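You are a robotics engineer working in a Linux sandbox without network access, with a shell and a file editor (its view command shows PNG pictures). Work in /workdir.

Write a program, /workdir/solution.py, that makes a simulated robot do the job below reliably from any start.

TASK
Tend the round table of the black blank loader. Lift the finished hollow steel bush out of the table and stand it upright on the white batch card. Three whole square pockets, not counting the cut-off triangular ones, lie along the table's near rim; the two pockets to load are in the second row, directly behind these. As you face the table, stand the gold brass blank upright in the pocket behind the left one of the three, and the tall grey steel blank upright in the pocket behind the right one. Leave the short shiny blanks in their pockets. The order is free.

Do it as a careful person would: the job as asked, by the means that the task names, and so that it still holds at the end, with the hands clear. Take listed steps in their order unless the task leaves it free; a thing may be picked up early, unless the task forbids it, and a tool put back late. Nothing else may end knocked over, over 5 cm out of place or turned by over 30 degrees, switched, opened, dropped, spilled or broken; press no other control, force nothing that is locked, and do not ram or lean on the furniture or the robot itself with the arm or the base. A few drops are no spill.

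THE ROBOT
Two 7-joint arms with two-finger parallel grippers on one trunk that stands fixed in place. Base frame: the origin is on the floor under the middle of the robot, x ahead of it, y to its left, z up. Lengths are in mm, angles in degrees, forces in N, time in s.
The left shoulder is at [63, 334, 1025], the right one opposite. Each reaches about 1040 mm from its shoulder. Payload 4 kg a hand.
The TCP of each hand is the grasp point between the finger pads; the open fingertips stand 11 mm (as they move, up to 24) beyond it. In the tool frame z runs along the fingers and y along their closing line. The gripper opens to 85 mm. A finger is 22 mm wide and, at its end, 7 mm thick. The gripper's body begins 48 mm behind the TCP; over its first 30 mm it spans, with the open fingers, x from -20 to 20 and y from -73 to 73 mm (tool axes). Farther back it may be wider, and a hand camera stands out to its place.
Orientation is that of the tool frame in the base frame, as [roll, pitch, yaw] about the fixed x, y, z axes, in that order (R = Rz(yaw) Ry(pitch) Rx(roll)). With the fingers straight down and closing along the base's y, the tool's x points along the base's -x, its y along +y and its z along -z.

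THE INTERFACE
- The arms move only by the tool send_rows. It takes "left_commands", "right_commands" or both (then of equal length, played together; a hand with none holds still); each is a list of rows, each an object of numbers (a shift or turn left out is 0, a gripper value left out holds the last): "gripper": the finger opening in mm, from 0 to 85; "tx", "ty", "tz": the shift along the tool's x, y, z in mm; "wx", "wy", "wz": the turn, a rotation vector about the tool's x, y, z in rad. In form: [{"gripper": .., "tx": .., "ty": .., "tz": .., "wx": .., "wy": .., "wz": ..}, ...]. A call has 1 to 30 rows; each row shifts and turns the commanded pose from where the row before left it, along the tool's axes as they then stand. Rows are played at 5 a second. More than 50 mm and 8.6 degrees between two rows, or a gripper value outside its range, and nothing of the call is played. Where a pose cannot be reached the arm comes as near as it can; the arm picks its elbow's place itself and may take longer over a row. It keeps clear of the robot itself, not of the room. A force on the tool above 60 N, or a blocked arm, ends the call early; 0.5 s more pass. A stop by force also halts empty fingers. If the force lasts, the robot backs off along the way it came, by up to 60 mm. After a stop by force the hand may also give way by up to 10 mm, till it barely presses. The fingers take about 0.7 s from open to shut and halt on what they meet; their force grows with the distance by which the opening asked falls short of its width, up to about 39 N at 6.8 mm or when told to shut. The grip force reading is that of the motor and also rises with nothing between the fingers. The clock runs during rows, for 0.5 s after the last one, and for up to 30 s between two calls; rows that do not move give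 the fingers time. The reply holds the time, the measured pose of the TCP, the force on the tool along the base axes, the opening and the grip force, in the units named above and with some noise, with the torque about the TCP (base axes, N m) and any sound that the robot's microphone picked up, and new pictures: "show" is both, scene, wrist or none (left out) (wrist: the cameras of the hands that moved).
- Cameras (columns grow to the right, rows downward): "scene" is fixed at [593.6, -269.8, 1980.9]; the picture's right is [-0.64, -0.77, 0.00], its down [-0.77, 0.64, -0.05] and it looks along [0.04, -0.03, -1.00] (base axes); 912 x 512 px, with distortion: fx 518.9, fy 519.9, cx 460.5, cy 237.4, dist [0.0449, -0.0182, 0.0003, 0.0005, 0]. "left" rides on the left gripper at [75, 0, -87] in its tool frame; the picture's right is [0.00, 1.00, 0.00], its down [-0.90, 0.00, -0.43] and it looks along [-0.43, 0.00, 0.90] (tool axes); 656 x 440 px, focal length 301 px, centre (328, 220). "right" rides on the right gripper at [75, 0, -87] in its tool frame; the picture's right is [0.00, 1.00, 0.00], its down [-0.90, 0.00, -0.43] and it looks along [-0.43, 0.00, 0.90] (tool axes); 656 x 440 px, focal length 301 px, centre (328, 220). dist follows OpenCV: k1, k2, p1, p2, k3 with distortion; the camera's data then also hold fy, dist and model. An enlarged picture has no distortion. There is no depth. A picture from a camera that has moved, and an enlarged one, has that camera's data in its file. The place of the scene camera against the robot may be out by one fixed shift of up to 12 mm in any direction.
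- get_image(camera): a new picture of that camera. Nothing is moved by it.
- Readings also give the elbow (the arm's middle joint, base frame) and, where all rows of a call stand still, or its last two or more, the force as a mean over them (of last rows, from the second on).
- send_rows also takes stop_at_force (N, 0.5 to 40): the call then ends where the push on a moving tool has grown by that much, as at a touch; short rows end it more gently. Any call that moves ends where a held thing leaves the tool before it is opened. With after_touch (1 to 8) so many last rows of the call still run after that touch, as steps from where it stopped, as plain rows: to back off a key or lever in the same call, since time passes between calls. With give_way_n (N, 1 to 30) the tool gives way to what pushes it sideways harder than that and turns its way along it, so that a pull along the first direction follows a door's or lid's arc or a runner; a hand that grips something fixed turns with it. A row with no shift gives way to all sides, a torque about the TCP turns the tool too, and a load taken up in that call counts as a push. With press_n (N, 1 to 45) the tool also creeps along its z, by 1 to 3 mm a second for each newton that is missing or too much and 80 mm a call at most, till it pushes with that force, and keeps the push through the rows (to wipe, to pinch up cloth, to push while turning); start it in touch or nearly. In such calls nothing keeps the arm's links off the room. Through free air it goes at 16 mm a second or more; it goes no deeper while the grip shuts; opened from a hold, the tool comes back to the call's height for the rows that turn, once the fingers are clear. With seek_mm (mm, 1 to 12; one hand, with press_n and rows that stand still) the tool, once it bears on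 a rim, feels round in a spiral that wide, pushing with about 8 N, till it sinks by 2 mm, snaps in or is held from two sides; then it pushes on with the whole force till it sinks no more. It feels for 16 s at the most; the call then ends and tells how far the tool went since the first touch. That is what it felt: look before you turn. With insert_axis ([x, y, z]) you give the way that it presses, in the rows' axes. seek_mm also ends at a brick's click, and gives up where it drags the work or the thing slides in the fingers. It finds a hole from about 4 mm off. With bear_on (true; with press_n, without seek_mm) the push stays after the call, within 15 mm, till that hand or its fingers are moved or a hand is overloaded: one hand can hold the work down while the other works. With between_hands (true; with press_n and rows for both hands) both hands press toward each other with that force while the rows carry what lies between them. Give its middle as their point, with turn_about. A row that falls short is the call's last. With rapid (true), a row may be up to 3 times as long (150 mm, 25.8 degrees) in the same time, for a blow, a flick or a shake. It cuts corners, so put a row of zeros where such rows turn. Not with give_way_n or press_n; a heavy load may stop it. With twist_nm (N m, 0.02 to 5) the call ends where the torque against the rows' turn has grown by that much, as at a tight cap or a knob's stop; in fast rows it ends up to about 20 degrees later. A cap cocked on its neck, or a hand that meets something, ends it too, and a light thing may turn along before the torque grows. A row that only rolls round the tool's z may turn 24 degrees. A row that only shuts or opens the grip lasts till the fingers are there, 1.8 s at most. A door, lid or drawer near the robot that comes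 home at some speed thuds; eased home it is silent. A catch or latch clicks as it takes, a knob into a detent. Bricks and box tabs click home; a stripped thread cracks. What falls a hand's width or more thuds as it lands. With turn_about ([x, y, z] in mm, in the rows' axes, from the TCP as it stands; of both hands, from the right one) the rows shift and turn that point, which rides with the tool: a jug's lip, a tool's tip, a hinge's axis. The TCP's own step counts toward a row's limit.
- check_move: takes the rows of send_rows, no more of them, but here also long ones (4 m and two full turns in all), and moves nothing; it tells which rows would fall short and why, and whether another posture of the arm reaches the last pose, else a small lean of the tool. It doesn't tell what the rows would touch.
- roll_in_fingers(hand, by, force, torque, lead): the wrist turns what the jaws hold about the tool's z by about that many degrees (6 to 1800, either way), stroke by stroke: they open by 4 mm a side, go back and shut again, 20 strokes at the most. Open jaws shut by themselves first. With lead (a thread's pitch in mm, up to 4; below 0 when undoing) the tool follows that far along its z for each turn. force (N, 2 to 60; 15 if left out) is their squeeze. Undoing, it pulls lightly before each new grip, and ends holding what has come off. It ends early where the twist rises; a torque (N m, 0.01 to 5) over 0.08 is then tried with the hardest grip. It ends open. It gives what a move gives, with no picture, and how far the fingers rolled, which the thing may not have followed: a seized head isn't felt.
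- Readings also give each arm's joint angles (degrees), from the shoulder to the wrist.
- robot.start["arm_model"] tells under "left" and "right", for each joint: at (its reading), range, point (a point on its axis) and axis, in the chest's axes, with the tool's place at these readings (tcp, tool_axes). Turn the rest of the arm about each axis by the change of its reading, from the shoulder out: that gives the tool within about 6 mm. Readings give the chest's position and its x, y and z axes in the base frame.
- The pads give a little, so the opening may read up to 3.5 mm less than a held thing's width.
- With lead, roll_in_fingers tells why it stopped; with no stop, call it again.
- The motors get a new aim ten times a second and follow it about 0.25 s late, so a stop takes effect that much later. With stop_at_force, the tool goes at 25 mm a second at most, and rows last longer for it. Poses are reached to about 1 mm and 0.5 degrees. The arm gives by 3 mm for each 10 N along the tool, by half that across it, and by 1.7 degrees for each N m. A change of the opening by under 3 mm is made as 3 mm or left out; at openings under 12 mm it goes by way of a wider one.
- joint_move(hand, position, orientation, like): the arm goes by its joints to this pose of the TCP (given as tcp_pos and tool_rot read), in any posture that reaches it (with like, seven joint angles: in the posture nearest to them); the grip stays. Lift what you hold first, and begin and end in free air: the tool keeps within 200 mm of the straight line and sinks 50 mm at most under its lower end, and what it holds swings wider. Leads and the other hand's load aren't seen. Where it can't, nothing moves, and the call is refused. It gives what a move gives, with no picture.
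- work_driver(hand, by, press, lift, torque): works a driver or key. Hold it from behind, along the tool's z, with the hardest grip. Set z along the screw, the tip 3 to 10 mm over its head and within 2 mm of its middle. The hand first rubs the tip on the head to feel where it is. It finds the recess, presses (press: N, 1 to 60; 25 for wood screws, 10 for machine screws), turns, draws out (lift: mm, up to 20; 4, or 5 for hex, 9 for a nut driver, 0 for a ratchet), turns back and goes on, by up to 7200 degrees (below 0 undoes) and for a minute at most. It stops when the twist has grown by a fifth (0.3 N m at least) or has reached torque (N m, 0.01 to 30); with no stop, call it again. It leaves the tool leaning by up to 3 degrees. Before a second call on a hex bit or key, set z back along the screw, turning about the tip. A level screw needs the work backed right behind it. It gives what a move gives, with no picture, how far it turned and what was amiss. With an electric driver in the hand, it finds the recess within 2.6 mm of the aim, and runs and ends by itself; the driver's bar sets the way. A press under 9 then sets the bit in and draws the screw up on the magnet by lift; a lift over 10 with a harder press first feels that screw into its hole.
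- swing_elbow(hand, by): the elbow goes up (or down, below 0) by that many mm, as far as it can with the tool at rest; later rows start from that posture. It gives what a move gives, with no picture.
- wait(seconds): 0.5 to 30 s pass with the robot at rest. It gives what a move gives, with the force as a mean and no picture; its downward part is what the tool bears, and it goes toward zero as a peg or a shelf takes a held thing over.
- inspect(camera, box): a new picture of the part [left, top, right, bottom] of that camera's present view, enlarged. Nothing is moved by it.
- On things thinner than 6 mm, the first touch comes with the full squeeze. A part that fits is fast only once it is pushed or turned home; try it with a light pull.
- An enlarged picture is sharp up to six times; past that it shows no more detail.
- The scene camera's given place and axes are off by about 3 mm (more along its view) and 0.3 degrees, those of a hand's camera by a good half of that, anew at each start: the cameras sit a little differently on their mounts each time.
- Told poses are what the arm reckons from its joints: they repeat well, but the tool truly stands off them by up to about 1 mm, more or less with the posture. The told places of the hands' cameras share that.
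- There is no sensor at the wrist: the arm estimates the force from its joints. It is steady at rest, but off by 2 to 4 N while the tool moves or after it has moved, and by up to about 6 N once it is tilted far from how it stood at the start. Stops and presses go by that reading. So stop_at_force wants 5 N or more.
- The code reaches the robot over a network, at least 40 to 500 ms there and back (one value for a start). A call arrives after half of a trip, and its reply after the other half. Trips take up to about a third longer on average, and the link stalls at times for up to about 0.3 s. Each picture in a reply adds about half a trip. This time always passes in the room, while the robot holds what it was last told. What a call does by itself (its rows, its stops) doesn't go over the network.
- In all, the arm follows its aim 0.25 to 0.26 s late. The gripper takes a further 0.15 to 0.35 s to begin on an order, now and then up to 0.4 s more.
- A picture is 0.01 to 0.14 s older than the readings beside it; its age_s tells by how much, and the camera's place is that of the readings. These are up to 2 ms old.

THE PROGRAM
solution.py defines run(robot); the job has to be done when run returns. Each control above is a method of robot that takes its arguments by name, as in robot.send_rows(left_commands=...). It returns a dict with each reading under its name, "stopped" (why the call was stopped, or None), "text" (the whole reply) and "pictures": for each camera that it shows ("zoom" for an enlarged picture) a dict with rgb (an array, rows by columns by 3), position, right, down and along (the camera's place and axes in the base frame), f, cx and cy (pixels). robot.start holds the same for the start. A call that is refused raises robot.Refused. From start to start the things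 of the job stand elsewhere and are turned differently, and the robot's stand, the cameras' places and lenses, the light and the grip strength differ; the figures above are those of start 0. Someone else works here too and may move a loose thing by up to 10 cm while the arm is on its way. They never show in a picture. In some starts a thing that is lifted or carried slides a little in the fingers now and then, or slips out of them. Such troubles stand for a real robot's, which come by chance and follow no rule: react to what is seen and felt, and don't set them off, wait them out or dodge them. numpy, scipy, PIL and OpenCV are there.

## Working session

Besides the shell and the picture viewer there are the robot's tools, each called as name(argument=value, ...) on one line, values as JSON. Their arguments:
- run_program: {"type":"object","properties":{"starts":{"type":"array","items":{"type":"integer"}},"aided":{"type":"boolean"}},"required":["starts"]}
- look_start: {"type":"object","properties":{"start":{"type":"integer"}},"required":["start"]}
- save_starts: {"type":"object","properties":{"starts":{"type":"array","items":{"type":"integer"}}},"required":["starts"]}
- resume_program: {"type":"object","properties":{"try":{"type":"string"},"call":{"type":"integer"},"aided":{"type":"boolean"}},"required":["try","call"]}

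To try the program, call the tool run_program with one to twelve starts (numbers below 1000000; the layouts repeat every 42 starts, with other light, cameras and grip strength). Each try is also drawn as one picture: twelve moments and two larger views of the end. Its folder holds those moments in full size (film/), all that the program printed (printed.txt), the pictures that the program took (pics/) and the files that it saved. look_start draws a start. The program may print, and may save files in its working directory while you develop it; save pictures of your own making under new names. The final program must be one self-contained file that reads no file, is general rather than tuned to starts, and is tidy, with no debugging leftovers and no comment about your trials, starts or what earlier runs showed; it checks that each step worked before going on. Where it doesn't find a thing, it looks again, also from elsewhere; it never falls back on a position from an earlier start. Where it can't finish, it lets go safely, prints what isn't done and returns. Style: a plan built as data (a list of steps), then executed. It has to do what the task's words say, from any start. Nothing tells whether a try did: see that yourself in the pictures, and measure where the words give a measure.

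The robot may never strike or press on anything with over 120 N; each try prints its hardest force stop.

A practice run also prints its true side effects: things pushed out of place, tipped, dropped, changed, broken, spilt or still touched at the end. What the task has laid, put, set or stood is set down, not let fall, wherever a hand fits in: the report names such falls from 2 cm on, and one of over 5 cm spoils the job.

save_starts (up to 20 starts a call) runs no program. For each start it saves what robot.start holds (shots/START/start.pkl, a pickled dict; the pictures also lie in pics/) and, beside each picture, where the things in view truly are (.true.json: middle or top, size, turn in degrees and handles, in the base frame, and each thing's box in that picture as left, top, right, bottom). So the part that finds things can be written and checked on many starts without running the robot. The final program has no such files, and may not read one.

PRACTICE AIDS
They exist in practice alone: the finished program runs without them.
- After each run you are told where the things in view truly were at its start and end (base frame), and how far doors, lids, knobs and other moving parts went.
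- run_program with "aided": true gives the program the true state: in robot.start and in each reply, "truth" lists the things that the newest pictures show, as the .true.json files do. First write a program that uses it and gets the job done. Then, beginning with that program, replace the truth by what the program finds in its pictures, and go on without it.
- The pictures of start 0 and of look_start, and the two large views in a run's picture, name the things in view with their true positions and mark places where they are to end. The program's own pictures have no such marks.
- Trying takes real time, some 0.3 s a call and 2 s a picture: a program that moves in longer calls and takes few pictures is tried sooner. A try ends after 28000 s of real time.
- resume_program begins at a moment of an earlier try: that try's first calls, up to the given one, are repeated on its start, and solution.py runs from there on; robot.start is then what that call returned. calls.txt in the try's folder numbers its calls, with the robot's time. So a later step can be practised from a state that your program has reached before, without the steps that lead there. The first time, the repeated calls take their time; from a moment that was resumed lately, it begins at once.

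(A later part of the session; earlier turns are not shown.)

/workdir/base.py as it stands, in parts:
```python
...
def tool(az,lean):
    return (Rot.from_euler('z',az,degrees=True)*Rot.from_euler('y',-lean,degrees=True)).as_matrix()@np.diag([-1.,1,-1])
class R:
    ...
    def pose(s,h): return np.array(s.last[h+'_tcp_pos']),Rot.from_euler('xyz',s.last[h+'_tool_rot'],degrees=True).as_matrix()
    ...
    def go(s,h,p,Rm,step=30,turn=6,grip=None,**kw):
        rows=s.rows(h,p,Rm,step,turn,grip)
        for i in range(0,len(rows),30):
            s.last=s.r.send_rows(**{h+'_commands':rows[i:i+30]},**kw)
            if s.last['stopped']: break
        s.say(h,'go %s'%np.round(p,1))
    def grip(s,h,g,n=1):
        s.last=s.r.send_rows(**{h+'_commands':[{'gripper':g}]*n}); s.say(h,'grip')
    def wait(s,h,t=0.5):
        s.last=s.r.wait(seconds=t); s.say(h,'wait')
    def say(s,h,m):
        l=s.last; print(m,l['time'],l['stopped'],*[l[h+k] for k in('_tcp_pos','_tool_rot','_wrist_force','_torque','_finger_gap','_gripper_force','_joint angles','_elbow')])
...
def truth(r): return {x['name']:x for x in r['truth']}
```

View /workdir/v/a.png

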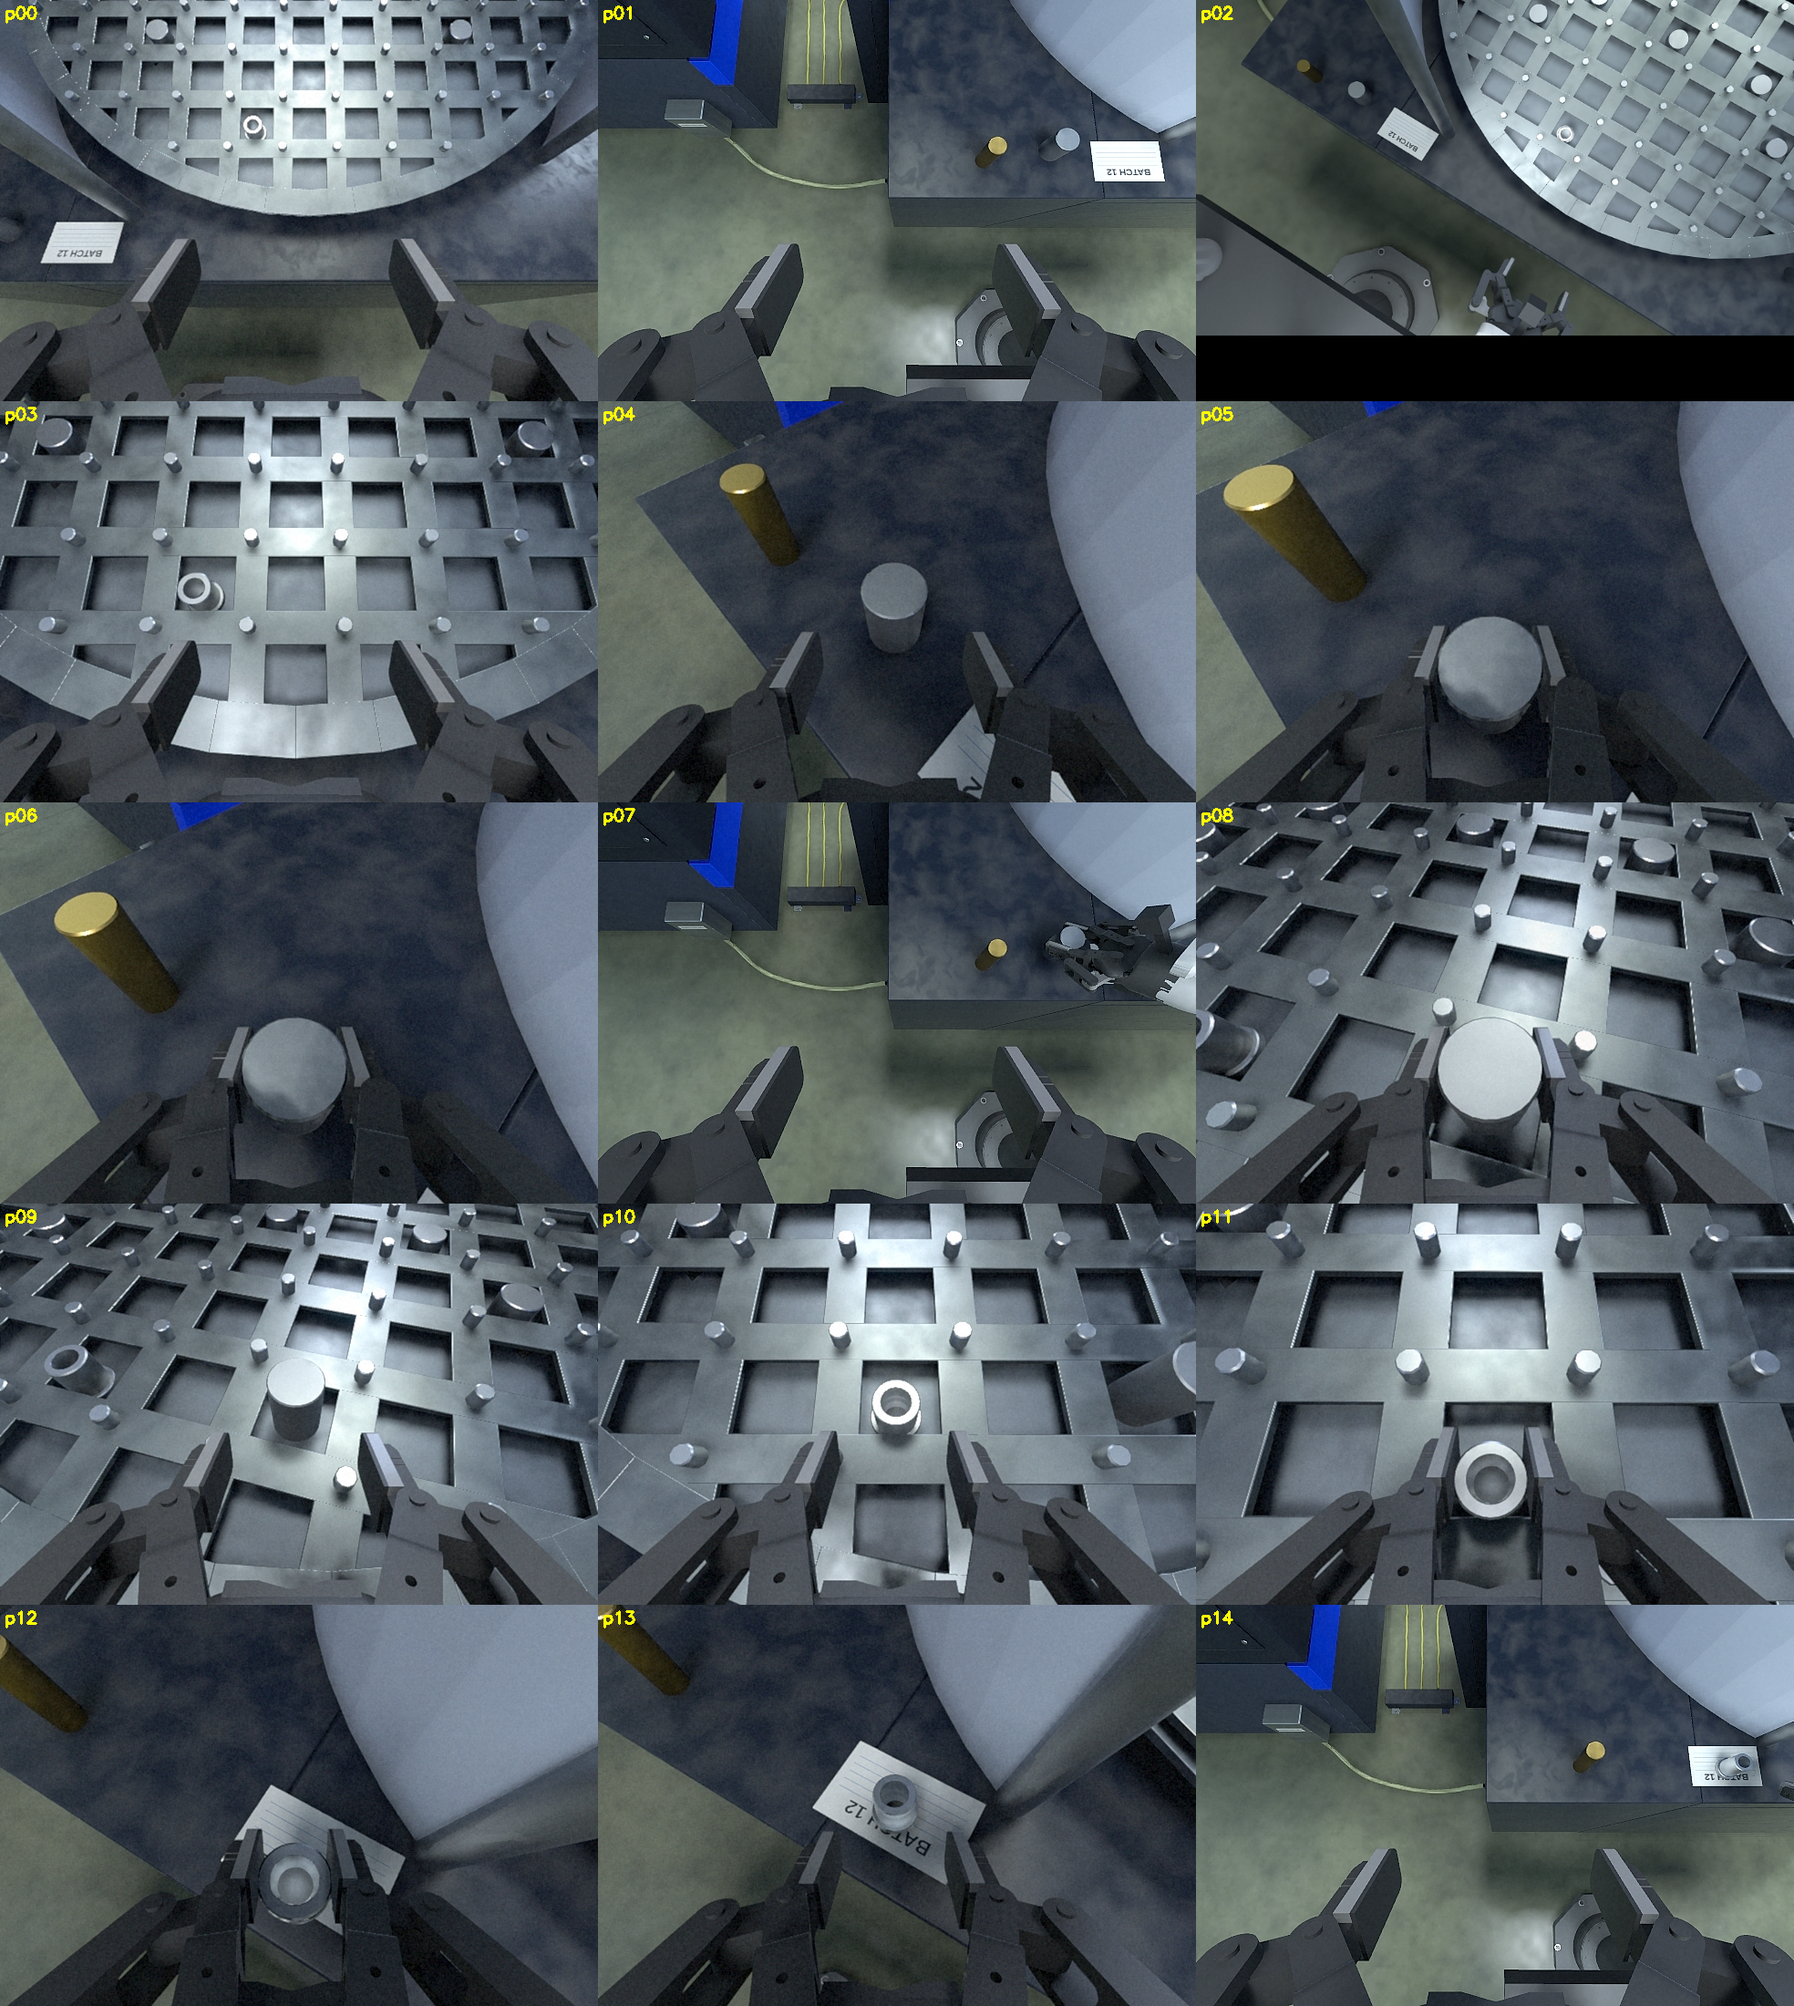

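```bash
cd /workdir; cat base.py > solution.py; cat > a2.py <<'E'
def top(az,lean): return tool(az,lean)@np.diag([-1.,-1,1])
class Lost(Exception): pass
def run(robot):
    b=R(robot); t=truth(robot.start); h='right'
    M=np.array(t['first loading pocket']['top'])-[0,92,0]
    RT=Rot.from_euler('y',-15,degrees=True).as_matrix(); T=lambda u,v,n:M+RT@[u,v,n]
    def pic(c):
        r=b.pic(c)
        for k,x in truth(r).items():
            if k in t and 'centre' in x and not k.startswith('short') and np.linalg.norm(np.subtract(x['centre'],t[k]['centre']))>2: print('## changed',k,np.array(t[k]['centre'])-M,np.array(x['centre'])-M,x['tilt'],'pic',b.n-1)
            t[k]=x
    def carry(n,*a,**k):
        b.go(h,*a,**k); x=truth(b.last).get(n); p,Rm=b.pose(h)
        if x: t[n]=x; print('## in hand',n,b.last['time'],np.round(p-M),np.round(Rm.T@(x['centre']-p)),x['tilt'],b.last[h+'_finger_gap'],b.last['stopped'] and b.last['stopped'][:90])
        if b.last[h+'_finger_gap']<25 or 'left' in str(b.last['stopped']):
            print('## LOST',b.last['text'])
            for i in range(3):
                b.wait(h); x=truth(b.last).get(n); print('## fell',x and (np.array(x['centre'])-M,x['tilt'],x['yaw']))
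            b.go(h,p-Rm[:,2]*60+[0,0,50],Rm,grip=85); pic(h); pic('scene'); pic('left')
            raise Lost
    b.last=robot.joint_move(hand='left',position=[400,480,1200],orientation=list(Rot.from_matrix(top(-25,35)).as_euler('xyz',degrees=True)),like=[-20,-20,0,115,0,30,0]); b.say('left','jm')
    b.last=robot.joint_move(hand=h,position=[450,-340,1200],orientation=list(Rot.from_matrix(top(0,50)).as_euler('xyz',degrees=True)),like=[-40,10,-60,115,50,30,-50]); b.say(h,'jm')
    pic(h); pic('left')
    b.go(h,T(-110,0,170),RT@top(0,30)); pic(h)
    def blank(name,H,D,v,u,L,up):
        g=H-12
        b.go(h,M+[-210,200,70],top(45,L),grip=D+26)
        b.go(h,M+[-230,340,70],top(45,L))
        for i in range(3):
            p=np.array(t[name]['centre']); p[2]=820
            az=np.degrees(np.arctan2(p[1]+333,p[0]-56))-5; Rg=top(az,L)
            b.go(h,p+[0,0,g+30]-Rg[:,2]*70,Rg); pic(h)
            if np.linalg.norm((t[name]['centre']-p)[:2])<2: break
        b.go(h,p+[0,0,g]-Rg[:,2]*45,Rg)
        b.go(h,p+[0,0,g],Rg,step=12); b.grip(h,0)
        carry(name,p+[0,0,g+up],Rg,step=5); pic(h)
        carry(name,[M[0]-205,M[1]+400,820+up+g],top(45,L),step=20)
        carry(name,[M[0]-205,M[1]+250,820+up+g],top(45,L),step=20)
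        carry(name,[M[0]-205,M[1]+200,930+g],top(35,L),step=20)
        Rp=RT@top(15,L)
        carry(name,T(-150,v,50+g),Rp,step=20,turn=4)
        carry(name,T(u,v,30+g),Rp,step=20); pic(h)
        carry(name,T(u,v,g-6),Rp,step=3,stop_at_force=7)
        b.grip(h,D+20)
        b.go(h,T(u,v,g+10)-Rp[:,2]*90,Rp,step=15); pic(h); print('## end',name,np.round(RT.T@(t[name]['centre']-M)),t[name]['tilt'])
    def bush():
        name='turned bush'; Rp=RT@top(0,45); g=44
        b.go(h,T(-13,95,g+20)-Rp[:,2]*70,Rp,grip=52); pic(h)
        u,v,n=RT.T@(t[name]['centre']-M); u-=3; print('## bush at',u,v,n)
        b.go(h,T(u,v,g)-Rp[:,2]*35,Rp)
        b.go(h,T(u,v,g),Rp,step=5,stop_at_force=8); b.grip(h,0)
        carry(name,T(u+1,v,g+3),Rp,step=3)
        u,v=np.round(u/92)*92-3,np.round(v/92)*92
        carry(name,T(u,v,g+3),Rp,step=3)
        carry(name,T(u,v,g+45),Rp,step=5,stop_at_force=10); pic(h)
        carry(name,T(-200,150,g+60),top(25,45),step=20,turn=4)
        c=np.array(t['batch card']['centre']); Rc=top(30,45)
        carry(name,[M[0]-225,c[1]-30,930],Rc,step=20); pic(h); c=np.array(t['batch card']['centre'])
        carry(name,c+[-8,0,g+15],Rc,step=15)
        carry(name,c+[-8,0,g-6],Rc,step=3,stop_at_force=6)
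        b.grip(h,50)
        b.go(h,c+[-5,0,g]-Rc[:,2]*90,Rc,step=15); pic(h)
    try:
        blank('steel blank',60,40,-92,0,55,15); bush(); blank('brass blank',80,30,92,0,60,60)
    except Lost: pass
E
cat a2.py >> solution.py
```

```text
(no output)
```

run_program(starts=[0,2,3,4,5,6,7,8,9,10,11,12], aided=true)

```text
start 0: the program ran to its end; ended at 103 s after 65 calls; force stops 0; side effects: none; picture: runs/005_start0/film.png
truly, at the start (base frame, mm): turned bush middle [739.0, -265.0, 932.0], turned 0.0 degrees; batch card middle [570.0, 37.0, 821.0], turned 90.0 degrees; steel blank middle [576.0, 154.0, 850.0], turned 87.0 degrees; second loading pocket top [757.0, -452.0, 916.0], turned -180.0 degrees; brass blank middle [573.0, 232.0, 860.0], turned -13.0 degrees; first loading pocket top [757.0, -268.0, 916.0], turned -180.0 degrees
truly, at the end (base frame, mm): turned bush middle [564.0, 37.0, 842.0], turned 25.0 degrees; batch card middle [570.0, 37.0, 821.0], turned 90.0 degrees; steel blank middle [749.0, -453.0, 945.0], turned 69.0 degrees; brass blank middle [111.0, -168.0, 56.0], turned 31.0 degrees; first loading pocket top [757.0, -268.0, 916.0], turned -180.0 degrees; short steel blank middle [922.0, -84.0, 976.0], turned -180.0 degrees
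4.9] [0.9, -0.2, -4.2] [0.15, 0.37, 0.33] 29.5 39.0 [-40.3, 52.8, -70.7, 130.5, -16.4, -27.0, 67.7] [307.1, -552.0, 1283.9]
## in hand brass blank 96.2 [-205.  250.   32.] [-24.   0.  15.] 1 29.5 None
go [ 552. -160.  998.] 97.7 stopped in row 4 (right hand): the held thing left the tool; the commanded pose is now the measured one [551.8, -159.3, 997.9] [179.5, -60.0, 35.1] [0.5, -0.8, -1.8] [0.19, 0.0, 0.23] 0.0 31.3 [-48.2, 41.2, -76.4, 133.1, -25.4, -27.3, 62.8] [233.9, -539.9, 1345.0]
## in hand brass blank 97.7 [-205.  201.   82.] [-130.  -13.   83.] 81 0.0 stopped in row 4 (right hand): the held thing left the tool; the commanded pose is now the
## LOST time: 97.7
left_tcp_pos: [400.0, 479.9, 1200.1]
left_tool_rot: [-180.0, -35.0, -25.1]
left_wrist_force: [0.7, -0.3, -0.9]
left_torque: [0.03, -0.14, -0.11]
left_finger_gap: 85.2
left_gripper_force: 0.0
left_joint angles: [29.1, -15.0, 62.6, 93.4, -17.1, 75.6, 61.6]
left_elbow: [-26.0, 388.0, 1433.1]
right_tcp_pos: [551.8, -159.3, 997.9]
right_tool_rot: [179.5, -60.0, 35.1]
right_wrist_force: [0.5, -0.8, -1.8]
right_torque: [0.19, 0.0, 0.23]
right_finger_gap: 0.0
right_gripper_force: 31.3
right_joint angles: [-48.2, 41.2, -76.4, 133.1, -25.4, -27.3, 62.8]
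right_elbow: [233.9, -539.9, 1345.0]
right joints allow a turn about the tool's z of: [310.0, -190.0]
chest position: [0.0, 0.0, 1024.8]
chest axes: [[1.0, 0.0, 0.0], [0.0, 1.0, 0.0], [0.0, 0.0, 1.0]]
heard: thud
stopped in row 4 (right hand): the held thing left the tool; the commanded pose is now the measured one
wait 98.8 None [551.8, -159.2, 997.9] [179.5, -60.0, 35.2] [0.6, -0.9, -1.7] [0.22, 0.03, 0.25] 0.0 31.0 [-48.3, 41.2, -76.4, 133.1, -25.4, -27.3, 62.8] [233.9, -539.9, 1345.0]
## fell (array([-286.,  186., -143.]), 129, 120.0)
wait 99.9 None [551.8, -159.2, 997.8] [179.5, -60.0, 35.2] [0.7, -1.0, -1.5] [0.22, 0.05, 0.25] 0.0 31.9 [-48.3, 41.2, -76.4, 133.1, -25.4, -27.3, 62.8] [233.9, -539.9, 1345.0]
## fell (array([-651.,  185., -856.]), 90, 30.0)
wait 101.0 None [551.8, -159.2, 997.8] [179.5, -60.0, 35.2] [0.7, -0.9, -1.6] [0.21, 0.07, 0.26] 0.0 30.5 [-48.3, 41.2, -76.4, 133.1, -25.4, -27.3, 62.8] [233.9, -539.9, 1345.0]
## fell (array([-650.,  188., -859.]), 90, 31.0)
go [ 509.  -188.7 1077.9] 102.5 None [509.0, -189.1, 1077.9] [179.1, -59.8, 35.1] [-0.4, -1.6, -3.1] [0.45, -0.22, 0.25] 85.2 0.0 [-77.4, 27.1, -97.3, 131.5, -28.7, -5.9, 58.7] [88.0, -513.9, 1402.1]
## changed brass blank [-207.  215.  -72.] [-647.  192. -861.] 90 pic 15

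start 2: the program ran to its end; ended at 94 s after 59 calls; force stops 0; side effects: card was pushed out of place; picture: runs/005_start2/film.png
truly, at the start (base frame, mm): turned bush middle [739.0, -265.0, 932.0], turned 0.0 degrees; batch card middle [570.0, 51.0, 821.0], turned 90.0 degrees; steel blank middle [577.0, 146.0, 850.0], turned 126.0 degrees; second loading pocket top [757.0, -452.0, 916.0], turned -180.0 degrees; brass blank middle [568.0, 267.0, 860.0], turned -140.0 degrees; first loading pocket top [757.0, -268.0, 916.0], turned -180.0 degrees
truly, at the end (base frame, mm): turned bush middle [568.0, -191.0, 842.0], turned 31.0 degrees; batch card middle [573.0, -193.0, 821.0], turned 95.0 degrees; steel blank middle [738.0, -456.0, 943.0], turned 98.0 degrees; second loading pocket top [757.0, -452.0, 916.0], turned -180.0 degrees; brass blank middle [525.0, 208.0, 835.0], turned -150.0 degrees; first loading pocket top [757.0, -268.0, 916.0], turned -180.0 degrees; short steel blank middle [922.0, -84.0, 976.0], turned -180.0 degrees
 948.1] [179.8, -60.0, 45.0] [1.6, 2.5, -9.3] [0.12, -0.23, 0.05] 29.7 34.7 [21.9, 59.6, -57.1, 89.2, -50.7, -42.2, 81.2] [397.1, -203.0, 1243.0]
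## in hand brass blank 86.3 [-188.  626.   32.] [-24.  -1.  14.] 0 29.7 None
go [552.  40. 948.] 88.8 stopped in row 9 (right hand): the held thing left the tool; the commanded pose is now the measured one [555.1, 110.7, 948.8] [-179.4, -60.0, 44.3] [1.1, 1.5, -3.4] [0.21, -0.12, -0.01] 0.0 27.9 [-0.2, 54.3, -64.0, 113.9, -37.4, -43.2, 70.3] [398.0, -340.2, 1275.0]
## in hand brass blank 88.8 [-202.  471.   33.] [-74. -88.  97.] 93 0.0 stopped in row 9 (right hand): the held thing left the tool; the commanded pose is now the
## LOST time: 88.8
left_tcp_pos: [400.0, 479.9, 1200.3]
left_tool_rot: [179.8, -35.2, -24.8]
left_wrist_force: [0.2, -0.5, -0.4]
left_torque: [0.13, 0.04, 0.01]
left_finger_gap: 85.0
left_gripper_force: 0.1
left_joint angles: [28.7, -14.9, 62.4, 93.5, -17.4, 75.6, 61.6]
left_elbow: [-26.1, 387.0, 1433.1]
right_tcp_pos: [555.1, 110.7, 948.8]
right_tool_rot: [-179.4, -60.0, 44.3]
right_wrist_force: [1.1, 1.5, -3.4]
right_torque: [0.21, -0.12, -0.01]
right_finger_gap: 0.0
right_gripper_force: 27.9
right_joint angles: [-0.2, 54.3, -64.0, 113.9, -37.4, -43.2, 70.3]
right_elbow: [398.0, -340.2, 1275.0]
right joints allow a turn about the tool's z of: [350.0, -350.0]
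chest position: [0.0, -0.1, 1024.8]
chest axes: [[1.0, 0.0, 0.0], [0.0, 1.0, 0.0], [0.0, 0.0, 1.0]]
stopped in row 9 (right hand): the held thing left the tool; the commanded pose is now the measured one
wait 90.0 None [555.2, 110.8, 948.9] [-179.4, -59.9, 44.3] [1.3, 1.3, -3.1] [0.22, -0.12, 0.03] 0.0 27.9 [-0.2, 54.1, -64.0, 113.8, -37.6, -43.1, 70.3] [397.9, -340.2, 1276.0]
## fell (array([-232.,  568.,  -81.]), 90, -150.0)
wait 91.1 None [555.1, 110.8, 948.8] [-179.4, -59.9, 44.3] [1.1, 1.5, -3.1] [0.19, -0.12, 0.0] 0.0 28.5 [-0.2, 54.2, -64.0, 113.8, -37.6, -43.1, 70.3] [397.9, -340.2, 1276.0]
## fell (array([-232.,  568.,  -81.]), 90, -150.0)
wait 92.2 None [555.2, 110.8, 948.8] [-179.4, -59.9, 44.3] [1.2, 1.4, -3.1] [0.23, -0.12, 0.03] 0.0 27.7 [-0.2, 54.1, -64.0, 113.8, -37.6, -43.1, 70.3] [397.9, -340.2, 1276.0]
## fell (array([-232.,  568.,  -81.]), 90, -150.0)
go [ 518.4   74.  1028.8] 93.7 None [517.8, 73.7, 1028.2] [-179.4, -60.1, 44.1] [1.3, 0.7, -4.4] [0.35, -0.12, 0.14] 84.7 0.1 [-8.3, 38.7, -69.6, 118.9, -48.6, -35.0, 70.9] [314.0, -377.0, 1357.2]
## changed brass blank [-231.  567.  -79.] [-232.  568.  -81.] 90 pic 13

start 3: the program ran to its end; ended at 109 s after 61 calls; force stops 0; side effects: none; picture: runs/005_start3/film.png
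truly, at the start (base frame, mm): turned bush middle [789.0, -265.0, 932.0], turned 0.0 degrees; batch card middle [619.0, 27.0, 821.0], turned 89.0 degrees; steel blank middle [638.0, 183.0, 850.0], turned -115.0 degrees; second loading pocket top [807.0, -452.0, 916.0], turned -180.0 degrees; brass blank middle [642.0, 328.0, 860.0], turned -95.0 degrees; first loading pocket top [807.0, -268.0, 916.0], turned -180.0 degrees
truly, at the end (base frame, mm): turned bush middle [613.0, 27.0, 842.0], turned 30.0 degrees; batch card middle [619.0, 27.0, 821.0], turned 89.0 degrees; steel blank middle [800.0, -453.0, 946.0], turned -136.0 degrees; second loading pocket top [807.0, -452.0, 916.0], turned -180.0 degrees; brass blank middle [796.0, -269.0, 955.0], turned -123.0 degrees; first loading pocket top [807.0, -268.0, 916.0], turned -180.0 degrees; short steel blank middle [972.0, -84.0, 976.0], turned -180.0 degrees; short steel blank middle [1061.0, -360.0, 1000.0], turned -180.0 degrees; short steel blank middle [1061.0, -176.0, 1000.0], turned -180.0 degrees; short steel blank middle [1061.0, -544.0, 1000.0], turned -180.0 degrees; short steel blank middle [972.0, -636.0, 976.0], turned -180.0 degrees
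0.4, 0.2, -3.3] [-0.14, 0.04, -0.12] 29.5 22.1 [36.6, 59.1, -31.5, 65.9, -72.9, -22.6, 91.0] [351.8, -121.0, 1244.1]
## in hand brass blank 87.7 [-165.  688.   32.] [-24.  -0.  13.] 0 29.5 None
go [602.  40. 948.] 91.8 None [600.3, 40.1, 947.0] [-179.1, -60.1, 43.7] [0.9, 1.6, -3.1] [-0.32, 0.35, -0.01] 29.5 22.3 [-8.9, 49.4, -56.1, 114.5, -23.5, -30.4, 58.6] [370.9, -387.0, 1303.1]
## in hand brass blank 91.8 [-207.  400.   31.] [-25.   1.  13.] 0 29.5 None
go [ 602. -110.  948.] 94.0 None [602.7, -109.6, 948.3] [-180.0, -59.9, 45.3] [0.0, 1.2, -2.6] [-0.38, 0.28, 0.03] 29.5 21.9 [-36.9, 51.8, -64.9, 121.3, -10.2, -19.0, 61.9] [316.1, -534.1, 1289.0]
## in hand brass blank 94.0 [-204.  250.   32.] [-25.  -0.  14.] 0 29.5 None
go [ 602. -160.  998.] 95.6 None [602.3, -160.8, 998.6] [-179.9, -60.3, 34.8] [-0.1, 0.8, -3.0] [-0.08, 0.39, -0.12] 29.5 21.8 [-43.4, 40.7, -67.7, 124.7, -16.7, -20.3, 55.5] [250.2, -521.9, 1348.0]
## in hand brass blank 95.6 [-205.  199.   83.] [-25.   0.  14.] 0 29.5 None
go [ 631.6 -268.   991.2] 97.8 None [631.3, -267.1, 990.3] [165.2, -73.6, 28.8] [-0.3, -0.6, -1.8] [-0.1, 0.54, 0.19] 29.5 22.0 [-43.5, 52.3, -62.9, 135.8, -7.3, -60.5, 52.8] [293.1, -562.9, 1287.1]
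## in hand brass blank 97.8 [-176.   93.   74.] [-25.   1.  14.] 15 29.5 None
go [ 781.6 -268.  1010.7] 100.8 None [781.5, -268.1, 1012.6] [166.5, -74.3, 27.5] [-0.1, 1.2, -5.1] [-0.1, 0.13, -0.07] 29.5 22.5 [-37.2, 55.6, -59.8, 107.4, -10.2, -38.8, 57.2] [329.1, -545.0, 1267.1]
## in hand brass blank 100.8 [-26.  92.  97.] [-25.  -0.  13.] 15 29.5 None
go [ 791.  -268.   975.9] 104.4 stopped in row 13 (right hand): the force on the tool changed by as much as was asked; the commanded pose now lies on the row's line, as far along as the tool got [789.7, -268.2, 982.1] [165.0, -74.0, 29.0] [-1.3, 1.0, -1.8] [-0.26, 0.32, -0.02] 29.5 22.0 [-36.0, 60.0, -58.7, 106.5, -7.4, -41.1, 58.1] [347.9, -549.9, 1240.0]
## in hand brass blank 104.4 [-17.  92.  66.] [-25.   0.  13.] 15 29.5 stopped in row 13 (right hand): the force on the tool changed by as much as was asked; the
grip 106.4 None [789.8, -268.5, 981.1] [164.9, -74.0, 29.0] [0.1, 1.2, 1.9] [-0.18, 0.48, -0.04] 50.0 0.1 [-36.0, 60.1, -58.6, 106.5, -7.2, -41.2, 58.1] [348.1, -549.9, 1239.2]
go [ 702.4 -288.2 1015.3] 108.5 None [702.6, -288.2, 1015.6] [166.8, -74.1, 27.3] [-0.3, 0.5, 1.1] [0.05, 0.34, 0.06] 50.0 0.0 [-45.9, 51.8, -63.8, 121.9, -7.6, -44.9, 54.3] [282.1, -570.9, 1289.0]
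## end brass blank [-1. 91. 41.] 15

start 4: the program ran to its end; ended at 106 s after 61 calls; force stops 0; side effects: none; picture: runs/005_start4/film.png
truly, at the start (base frame, mm): turned bush middle [739.0, -265.0, 932.0], turned 0.0 degrees; batch card middle [573.0, 130.0, 821.0], turned 75.0 degrees; steel blank middle [563.0, 311.0, 850.0], turned -36.0 degrees; second loading pocket top [757.0, -452.0, 916.0], turned -180.0 degrees; brass blank middle [580.0, 406.0, 860.0], turned 85.0 degrees; first loading pocket top [757.0, -268.0, 916.0], turned -180.0 degrees
truly, at the end (base frame, mm): turned bush middle [563.0, 129.0, 842.0], turned 31.0 degrees; batch card middle [573.0, 130.0, 821.0], turned 75.0 degrees; steel blank middle [750.0, -452.0, 946.0], turned -69.0 degrees; second loading pocket top [757.0, -452.0, 916.0], turned -180.0 degrees; brass blank middle [733.0, -268.0, 951.0], turned 55.0 degrees; first loading pocket top [757.0, -268.0, 916.0], turned -180.0 degrees; short steel blank middle [922.0, -84.0, 976.0], turned -180.0 degrees; short steel blank middle [1011.0, -360.0, 1000.0], turned -180.0 degrees; short steel blank middle [1011.0, -176.0, 1000.0], turned -180.0 degrees; short steel blank middle [1011.0, -544.0, 1000.0], turned -180.0 degrees; short steel blank middle [922.0, -636.0, 976.0], turned -180.0 degrees
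31.3, 105.1] [365.1, -95.1, 1195.0]
## in hand brass blank 88.0 [-177.  766.   31.] [-37.   0.  22.] 0 29.2 None
go [552.  40. 948.] 92.5 None [552.5, 39.1, 947.4] [-179.4, -60.1, 44.6] [-4.0, 2.8, -6.4] [0.07, -0.45, -0.74] 29.2 29.2 [-11.4, 51.9, -64.8, 122.1, -29.3, -39.9, 65.4] [379.0, -403.2, 1289.1]
## in hand brass blank 92.5 [-204.  399.   31.] [-37.   1.  22.] 0 29.2 None
go [ 552. -110.  948.] 94.8 None [551.9, -109.4, 948.9] [179.9, -59.9, 45.2] [-5.0, 4.7, -5.7] [-0.04, -0.29, -0.88] 29.2 29.9 [-39.9, 52.3, -70.6, 130.5, -16.9, -27.1, 67.7] [306.0, -549.0, 1287.0]
## in hand brass blank 94.8 [-205.  251.   33.] [-37.  -0.  22.] 0 29.2 None
go [ 552. -160.  998.] 96.1 None [552.7, -160.0, 997.9] [179.9, -60.0, 34.9] [-4.6, 2.9, -6.0] [-0.03, -0.54, -0.8] 29.2 30.0 [-48.5, 41.6, -76.5, 132.9, -25.4, -27.0, 63.2] [234.1, -542.9, 1344.1]
## in hand brass blank 96.1 [-204.  200.   82.] [-38.   0.  22.] 0 29.2 None
go [ 581.6 -268.   991.2] 98.2 None [580.7, -268.4, 989.5] [166.8, -74.2, 27.4] [-4.4, 2.7, -6.3] [0.02, -0.33, -0.54] 29.2 30.2 [-46.5, 56.3, -69.0, 145.0, -9.4, -70.0, 57.5] [292.0, -588.0, 1263.1]
## in hand brass blank 98.2 [-176.   92.   74.] [-37.  -0.  22.] 15 29.2 None
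go [ 731.6 -268.  1010.7] 100.4 None [732.8, -268.1, 1010.9] [165.3, -74.0, 28.7] [-5.0, 4.4, -7.7] [-0.07, -0.58, -0.78] 29.2 30.0 [-42.3, 57.1, -66.8, 116.7, -13.2, -45.8, 63.5] [313.1, -572.0, 1258.0]
## in hand brass blank 100.4 [-24.  92.  95.] [-38.  -0.  22.] 14 29.2 None
go [ 741.  -268.   975.9] 102.6 stopped in row 8 (right hand): the force on the tool changed by as much as was asked; the commanded pose now lies on the row's line, as far along as the tool got [735.8, -267.9, 996.9] [165.2, -74.0, 28.8] [-6.0, 4.1, -4.3] [0.11, -0.34, -0.65] 29.2 30.1 [-41.4, 59.0, -65.5, 116.6, -11.1, -47.2, 62.9] [321.9, -572.9, 1246.1]
## in hand brass blank 102.6 [-21.  92.  81.] [-38.  -0.  22.] 15 29.2 stopped in row 8 (right hand): the force on the tool changed by as much as was asked; the 
grip 103.8 None [735.8, -267.9, 997.0] [165.1, -74.0, 28.9] [-4.2, 3.3, -2.3] [0.12, -0.6, -0.52] 50.0 0.1 [-41.4, 59.0, -65.5, 116.6, -11.1, -47.2, 62.9] [321.9, -572.9, 1246.1]
go [ 652.4 -288.2 1015.3] 105.6 None [651.5, -288.0, 1015.5] [165.1, -74.1, 28.9] [-5.2, 2.6, -2.3] [0.01, -0.55, -0.4] 50.0 0.1 [-50.5, 53.2, -69.9, 131.1, -10.2, -52.0, 59.0] [264.8, -593.0, 1282.1]
## changed brass blank [-10.  92.  39.] [-24.  92.  35.] 15 pic 14
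## end brass blank [-14.  92.  40.] 15

start 5: the program ran to its end; ended at 111 s after 60 calls; force stops 0; side effects: brass blank on the floor; brass blank was dropped, not set down; picture: runs/005_start5/film.png
truly, at the start (base frame, mm): turned bush middle [739.0, -215.0, 932.0], turned 0.0 degrees; batch card middle [570.0, 95.0, 821.0], turned 90.0 degrees; steel blank middle [558.0, 193.0, 850.0], turned 71.0 degrees; second loading pocket top [757.0, -402.0, 916.0], turned -180.0 degrees; brass blank middle [539.0, 355.0, 860.0], turned -112.0 degrees; first loading pocket top [757.0, -218.0, 916.0], turned -180.0 degrees
truly, at the end (base frame, mm): turned bush middle [566.0, 96.0, 842.0], turned 29.0 degrees; batch card middle [570.0, 95.0, 821.0], turned 90.0 degrees; steel blank middle [750.0, -403.0, 945.0], turned 45.0 degrees; brass blank middle [315.0, -19.0, 15.0], turned -95.0 degrees; first loading pocket top [757.0, -218.0, 916.0], turned -180.0 degrees; short steel blank middle [922.0, -34.0, 976.0], turned -180.0 degrees
, -60.1, 44.8] [-2.3, 2.1, -5.5] [-0.35, -0.26, -0.39] 29.6 30.1 [22.1, 35.0, -20.6, 117.9, -1.6, -30.8, 14.2] [283.9, -245.1, 1370.9]
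## in hand brass blank 101.7 [-205.  399.   33.] [-23.   1.  15.] 0 29.6 None
go [552. -60. 948.] 104.0 stopped in row 8 (right hand): the held thing left the tool; the commanded pose is now the measured one [552.8, -51.9, 947.7] [179.3, -60.1, 45.7] [-2.1, 2.1, -2.0] [-0.27, -0.24, -0.41] 0.0 21.1 [-6.3, 32.6, -30.1, 129.4, 23.0, -34.1, 7.7] [282.0, -361.0, 1381.0]
## in hand brass blank 104.0 [-204.  258.   32.] [-334. -149.   83.] 55 0.0 stopped in row 8 (right hand): the held thing left the tool; the commanded pose is now the
## LOST time: 104.0
left_tcp_pos: [400.1, 480.0, 1199.9]
left_tool_rot: [-179.8, -35.1, -25.2]
left_wrist_force: [1.8, -2.6, -1.6]
left_torque: [-0.11, 0.14, 0.16]
left_finger_gap: 85.3
left_gripper_force: 0.0
left_joint angles: [28.9, -15.1, 62.2, 93.6, -17.0, 75.4, 61.6]
left_elbow: [-26.8, 387.9, 1432.9]
right_tcp_pos: [552.8, -51.9, 947.7]
right_tool_rot: [179.3, -60.1, 45.7]
right_wrist_force: [-2.1, 2.1, -2.0]
right_torque: [-0.27, -0.24, -0.41]
right_finger_gap: 0.0
right_gripper_force: 21.1
right_joint angles: [-6.3, 32.6, -30.1, 129.4, 23.0, -34.1, 7.7]
right_elbow: [282.0, -361.0, 1381.0]
right joints allow a turn about the tool's z of: [340.0, -260.0]
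chest position: [0.1, -0.0, 1024.9]
chest axes: [[1.0, 0.0, 0.0], [0.0, 1.0, 0.0], [0.0, 0.0, 1.0]]
stopped in row 8 (right hand): the held thing left the tool; the commanded pose is now the measured one
wait 105.3 None [553.0, -51.8, 947.9] [179.3, -60.2, 45.6] [-2.2, 1.4, -2.2] [-0.17, -0.31, -0.38] 0.0 20.6 [-6.2, 32.6, -30.1, 129.3, 23.0, -34.1, 7.6] [282.0, -360.1, 1381.0]
## fell (array([-443.,  291., -901.]), 90, -95.0)
wait 106.7 None [553.0, -51.8, 947.8] [179.3, -60.2, 45.6] [-2.1, 1.4, -1.8] [-0.19, -0.28, -0.36] 0.0 21.3 [-6.2, 32.6, -30.1, 129.3, 23.0, -34.1, 7.6] [282.0, -360.1, 1381.0]
## fell (array([-442.,  291., -901.]), 90, -95.0)
wait 108.0 None [553.0, -51.7, 947.8] [179.3, -60.2, 45.6] [-2.3, 1.4, -2.0] [-0.19, -0.3, -0.39] 0.0 21.1 [-6.2, 32.6, -30.1, 129.3, 23.0, -34.1, 7.6] [282.1, -361.0, 1381.1]
## fell (array([-442.,  291., -901.]), 90, -95.0)
go [ 516.   -88.6 1027.6] 109.6 None [515.5, -89.1, 1027.8] [179.1, -60.1, 45.8] [-0.9, 1.6, -1.1] [-0.16, -0.12, -0.2] 85.3 0.0 [-29.8, 18.5, -49.6, 131.1, 42.2, -22.2, -13.5] [168.1, -400.9, 1425.0]
## changed brass blank [-375.  295. -300.] [-442.  291. -901.] 90 pic 13

start 6: the program ran to its end; ended at 120 s after 61 calls; force stops 0; side effects: card was pushed out of place; picture: runs/005_start6/film.png
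truly, at the start (base frame, mm): turned bush middle [739.0, -315.0, 932.0], turned 0.0 degrees; batch card middle [625.0, 76.0, 821.0], turned 173.0 degrees; steel blank middle [551.0, 286.0, 850.0], turned -9.0 degrees; second loading pocket top [757.0, -502.0, 916.0], turned -180.0 degrees; brass blank middle [555.0, 356.0, 860.0], turned 24.0 degrees; first loading pocket top [757.0, -318.0, 916.0], turned -180.0 degrees
truly, at the end (base frame, mm): turned bush middle [580.0, 44.0, 842.0], turned 34.0 degrees; batch card middle [586.0, 43.0, 821.0], turned -57.0 degrees; steel blank middle [740.0, -507.0, 943.0], turned -32.0 degrees; second loading pocket top [757.0, -502.0, 916.0], turned -180.0 degrees; brass blank middle [748.0, -318.0, 955.0], turned -9.0 degrees; first loading pocket top [757.0, -318.0, 916.0], turned -180.0 degrees; short steel blank middle [922.0, -134.0, 976.0], turned -180.0 degrees; short steel blank middle [1011.0, -410.0, 1000.0], turned -180.0 degrees; short steel blank middle [1011.0, -226.0, 1000.0], turned -180.0 degrees; short steel blank middle [1011.0, -594.0, 1000.0], turned -180.0 degrees; short steel blank middle [922.0, -686.0, 976.0], turned -180.0 degrees
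8, 49.2] [1.9, -2.6, -6.8] [0.44, 0.05, 0.42] 29.6 37.9 [67.2, 51.7, 20.6, 76.1, -146.6, 6.7, 130.5] [194.2, -26.1, 1283.9]
## in hand brass blank 98.6 [-202.  766.   33.] [-23.  -0.  14.] 0 29.6 None
go [552. -10. 948.] 103.5 None [550.5, -9.6, 948.5] [179.8, -60.1, 45.3] [2.3, -1.0, -5.9] [0.31, 0.23, 0.23] 29.1 37.2 [50.4, 32.7, 36.8, 128.9, -136.9, 51.0, 145.0] [212.1, -156.1, 1377.2]
## in hand brass blank 103.5 [-206.  400.   32.] [-28.  -0.  15.] 0 29.1 None
go [ 552. -160.  948.] 106.0 None [552.0, -160.1, 948.0] [179.8, -60.0, 45.0] [1.3, -2.8, -5.7] [0.33, 0.09, 0.41] 29.1 37.8 [27.5, 32.4, 42.4, 133.6, -114.8, 67.9, 148.2] [266.0, -231.0, 1378.1]
## in hand brass blank 106.0 [-205.  250.   32.] [-27.  -0.  16.] 0 29.1 None
go [ 552. -210.  998.] 107.5 None [552.1, -210.0, 998.2] [-179.9, -59.8, 34.7] [2.3, -1.9, -5.6] [0.37, -0.01, 0.25] 29.1 37.6 [30.1, 20.5, 47.0, 135.3, -112.6, 56.3, 140.4] [195.1, -260.2, 1417.1]
## in hand brass blank 107.5 [-205.  200.   82.] [-27.  -0.  16.] 0 29.1 None
go [ 581.6 -318.   991.2] 110.3 None [583.2, -318.0, 990.8] [166.5, -73.8, 27.8] [3.0, -3.7, -7.8] [0.36, -0.08, 0.51] 29.1 38.0 [-4.6, 30.5, 12.8, 144.9, -148.5, 73.0, 175.3] [274.0, -353.2, 1387.1]
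## in hand brass blank 110.3 [-174.   92.   75.] [-28.  -0.  16.] 15 29.1 None
go [ 731.6 -318.  1010.7] 112.8 None [729.3, -317.9, 1011.7] [165.1, -74.2, 28.8] [3.2, -3.8, -5.8] [0.19, 0.13, 0.42] 29.1 37.9 [8.5, 35.8, 23.9, 118.7, -147.0, 56.5, 156.6] [306.0, -299.0, 1365.1]
## in hand brass blank 112.8 [-28.  92.  96.] [-28.  -0.  15.] 15 29.1 None
go [ 741.  -318.   975.9] 116.5 stopped in row 13 (right hand): the force on the tool changed by as much as was asked; the commanded pose now lies on the row's line, as far along as the tool got [739.7, -317.7, 985.5] [165.2, -74.2, 28.7] [3.1, -3.0, -4.0] [0.29, 0.1, 0.39] 29.1 37.7 [7.6, 40.1, 22.7, 117.5, -149.3, 59.1, 158.3] [331.1, -299.9, 1345.2]
## in hand brass blank 116.5 [-17.  92.  70.] [-27.   0.  16.] 15 29.1 stopped in row 13 (right hand): the force on the tool changed by as much as was asked; the
grip 117.8 None [739.2, -317.7, 985.2] [165.2, -74.3, 28.7] [2.9, -3.5, -1.7] [0.37, 0.1, 0.52] 49.6 0.1 [7.6, 40.2, 22.7, 117.6, -149.4, 59.3, 158.4] [332.0, -299.9, 1345.0]
go [ 652.4 -338.2 1015.3] 119.9 None [651.9, -338.4, 1015.1] [166.7, -74.1, 27.2] [4.4, -2.2, -2.5] [0.42, 0.18, 0.26] 49.6 0.1 [5.1, 30.4, 26.1, 131.7, -142.8, 64.7, 160.3] [275.1, -316.9, 1385.9]
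## end brass blank [ 1. 92. 40.] 15

start 7: the program ran to its end; ended at 33 s after 21 calls; force stops 0; side effects: none; picture: runs/005_start7/film.png
truly, at the start (base frame, mm): turned bush middle [739.0, -265.0, 932.0], turned 0.0 degrees; batch card middle [570.0, 98.0, 821.0], turned 90.0 degrees; steel blank middle [587.0, 258.0, 850.0], turned -3.0 degrees; second loading pocket top [757.0, -452.0, 916.0], turned -180.0 degrees; brass blank middle [601.0, 367.0, 860.0], turned -22.0 degrees; first loading pocket top [757.0, -268.0, 916.0], turned -180.0 degrees
truly, at the end (base frame, mm): turned bush middle [739.0, -265.0, 932.0], turned 0.0 degrees; batch card middle [570.0, 98.0, 821.0], turned 90.0 degrees; steel blank middle [636.0, 197.0, 850.0], turned -23.0 degrees; second loading pocket top [757.0, -452.0, 916.0], turned -180.0 degrees; brass blank middle [601.0, 367.0, 860.0], turned -22.0 degrees; first loading pocket top [757.0, -268.0, 916.0], turned -180.0 degrees
2] [365.0, -215.0, 1290.8]
go [560.1 232.8 893.8] 23.4 None [560.4, 233.2, 894.3] [-179.8, -54.9, 43.1] [-0.8, -2.1, -0.1] [0.32, -0.36, -0.04] 66.3 0.0 [23.0, 58.0, -49.2, 93.7, -51.1, -39.1, 74.0] [389.1, -199.1, 1252.0]
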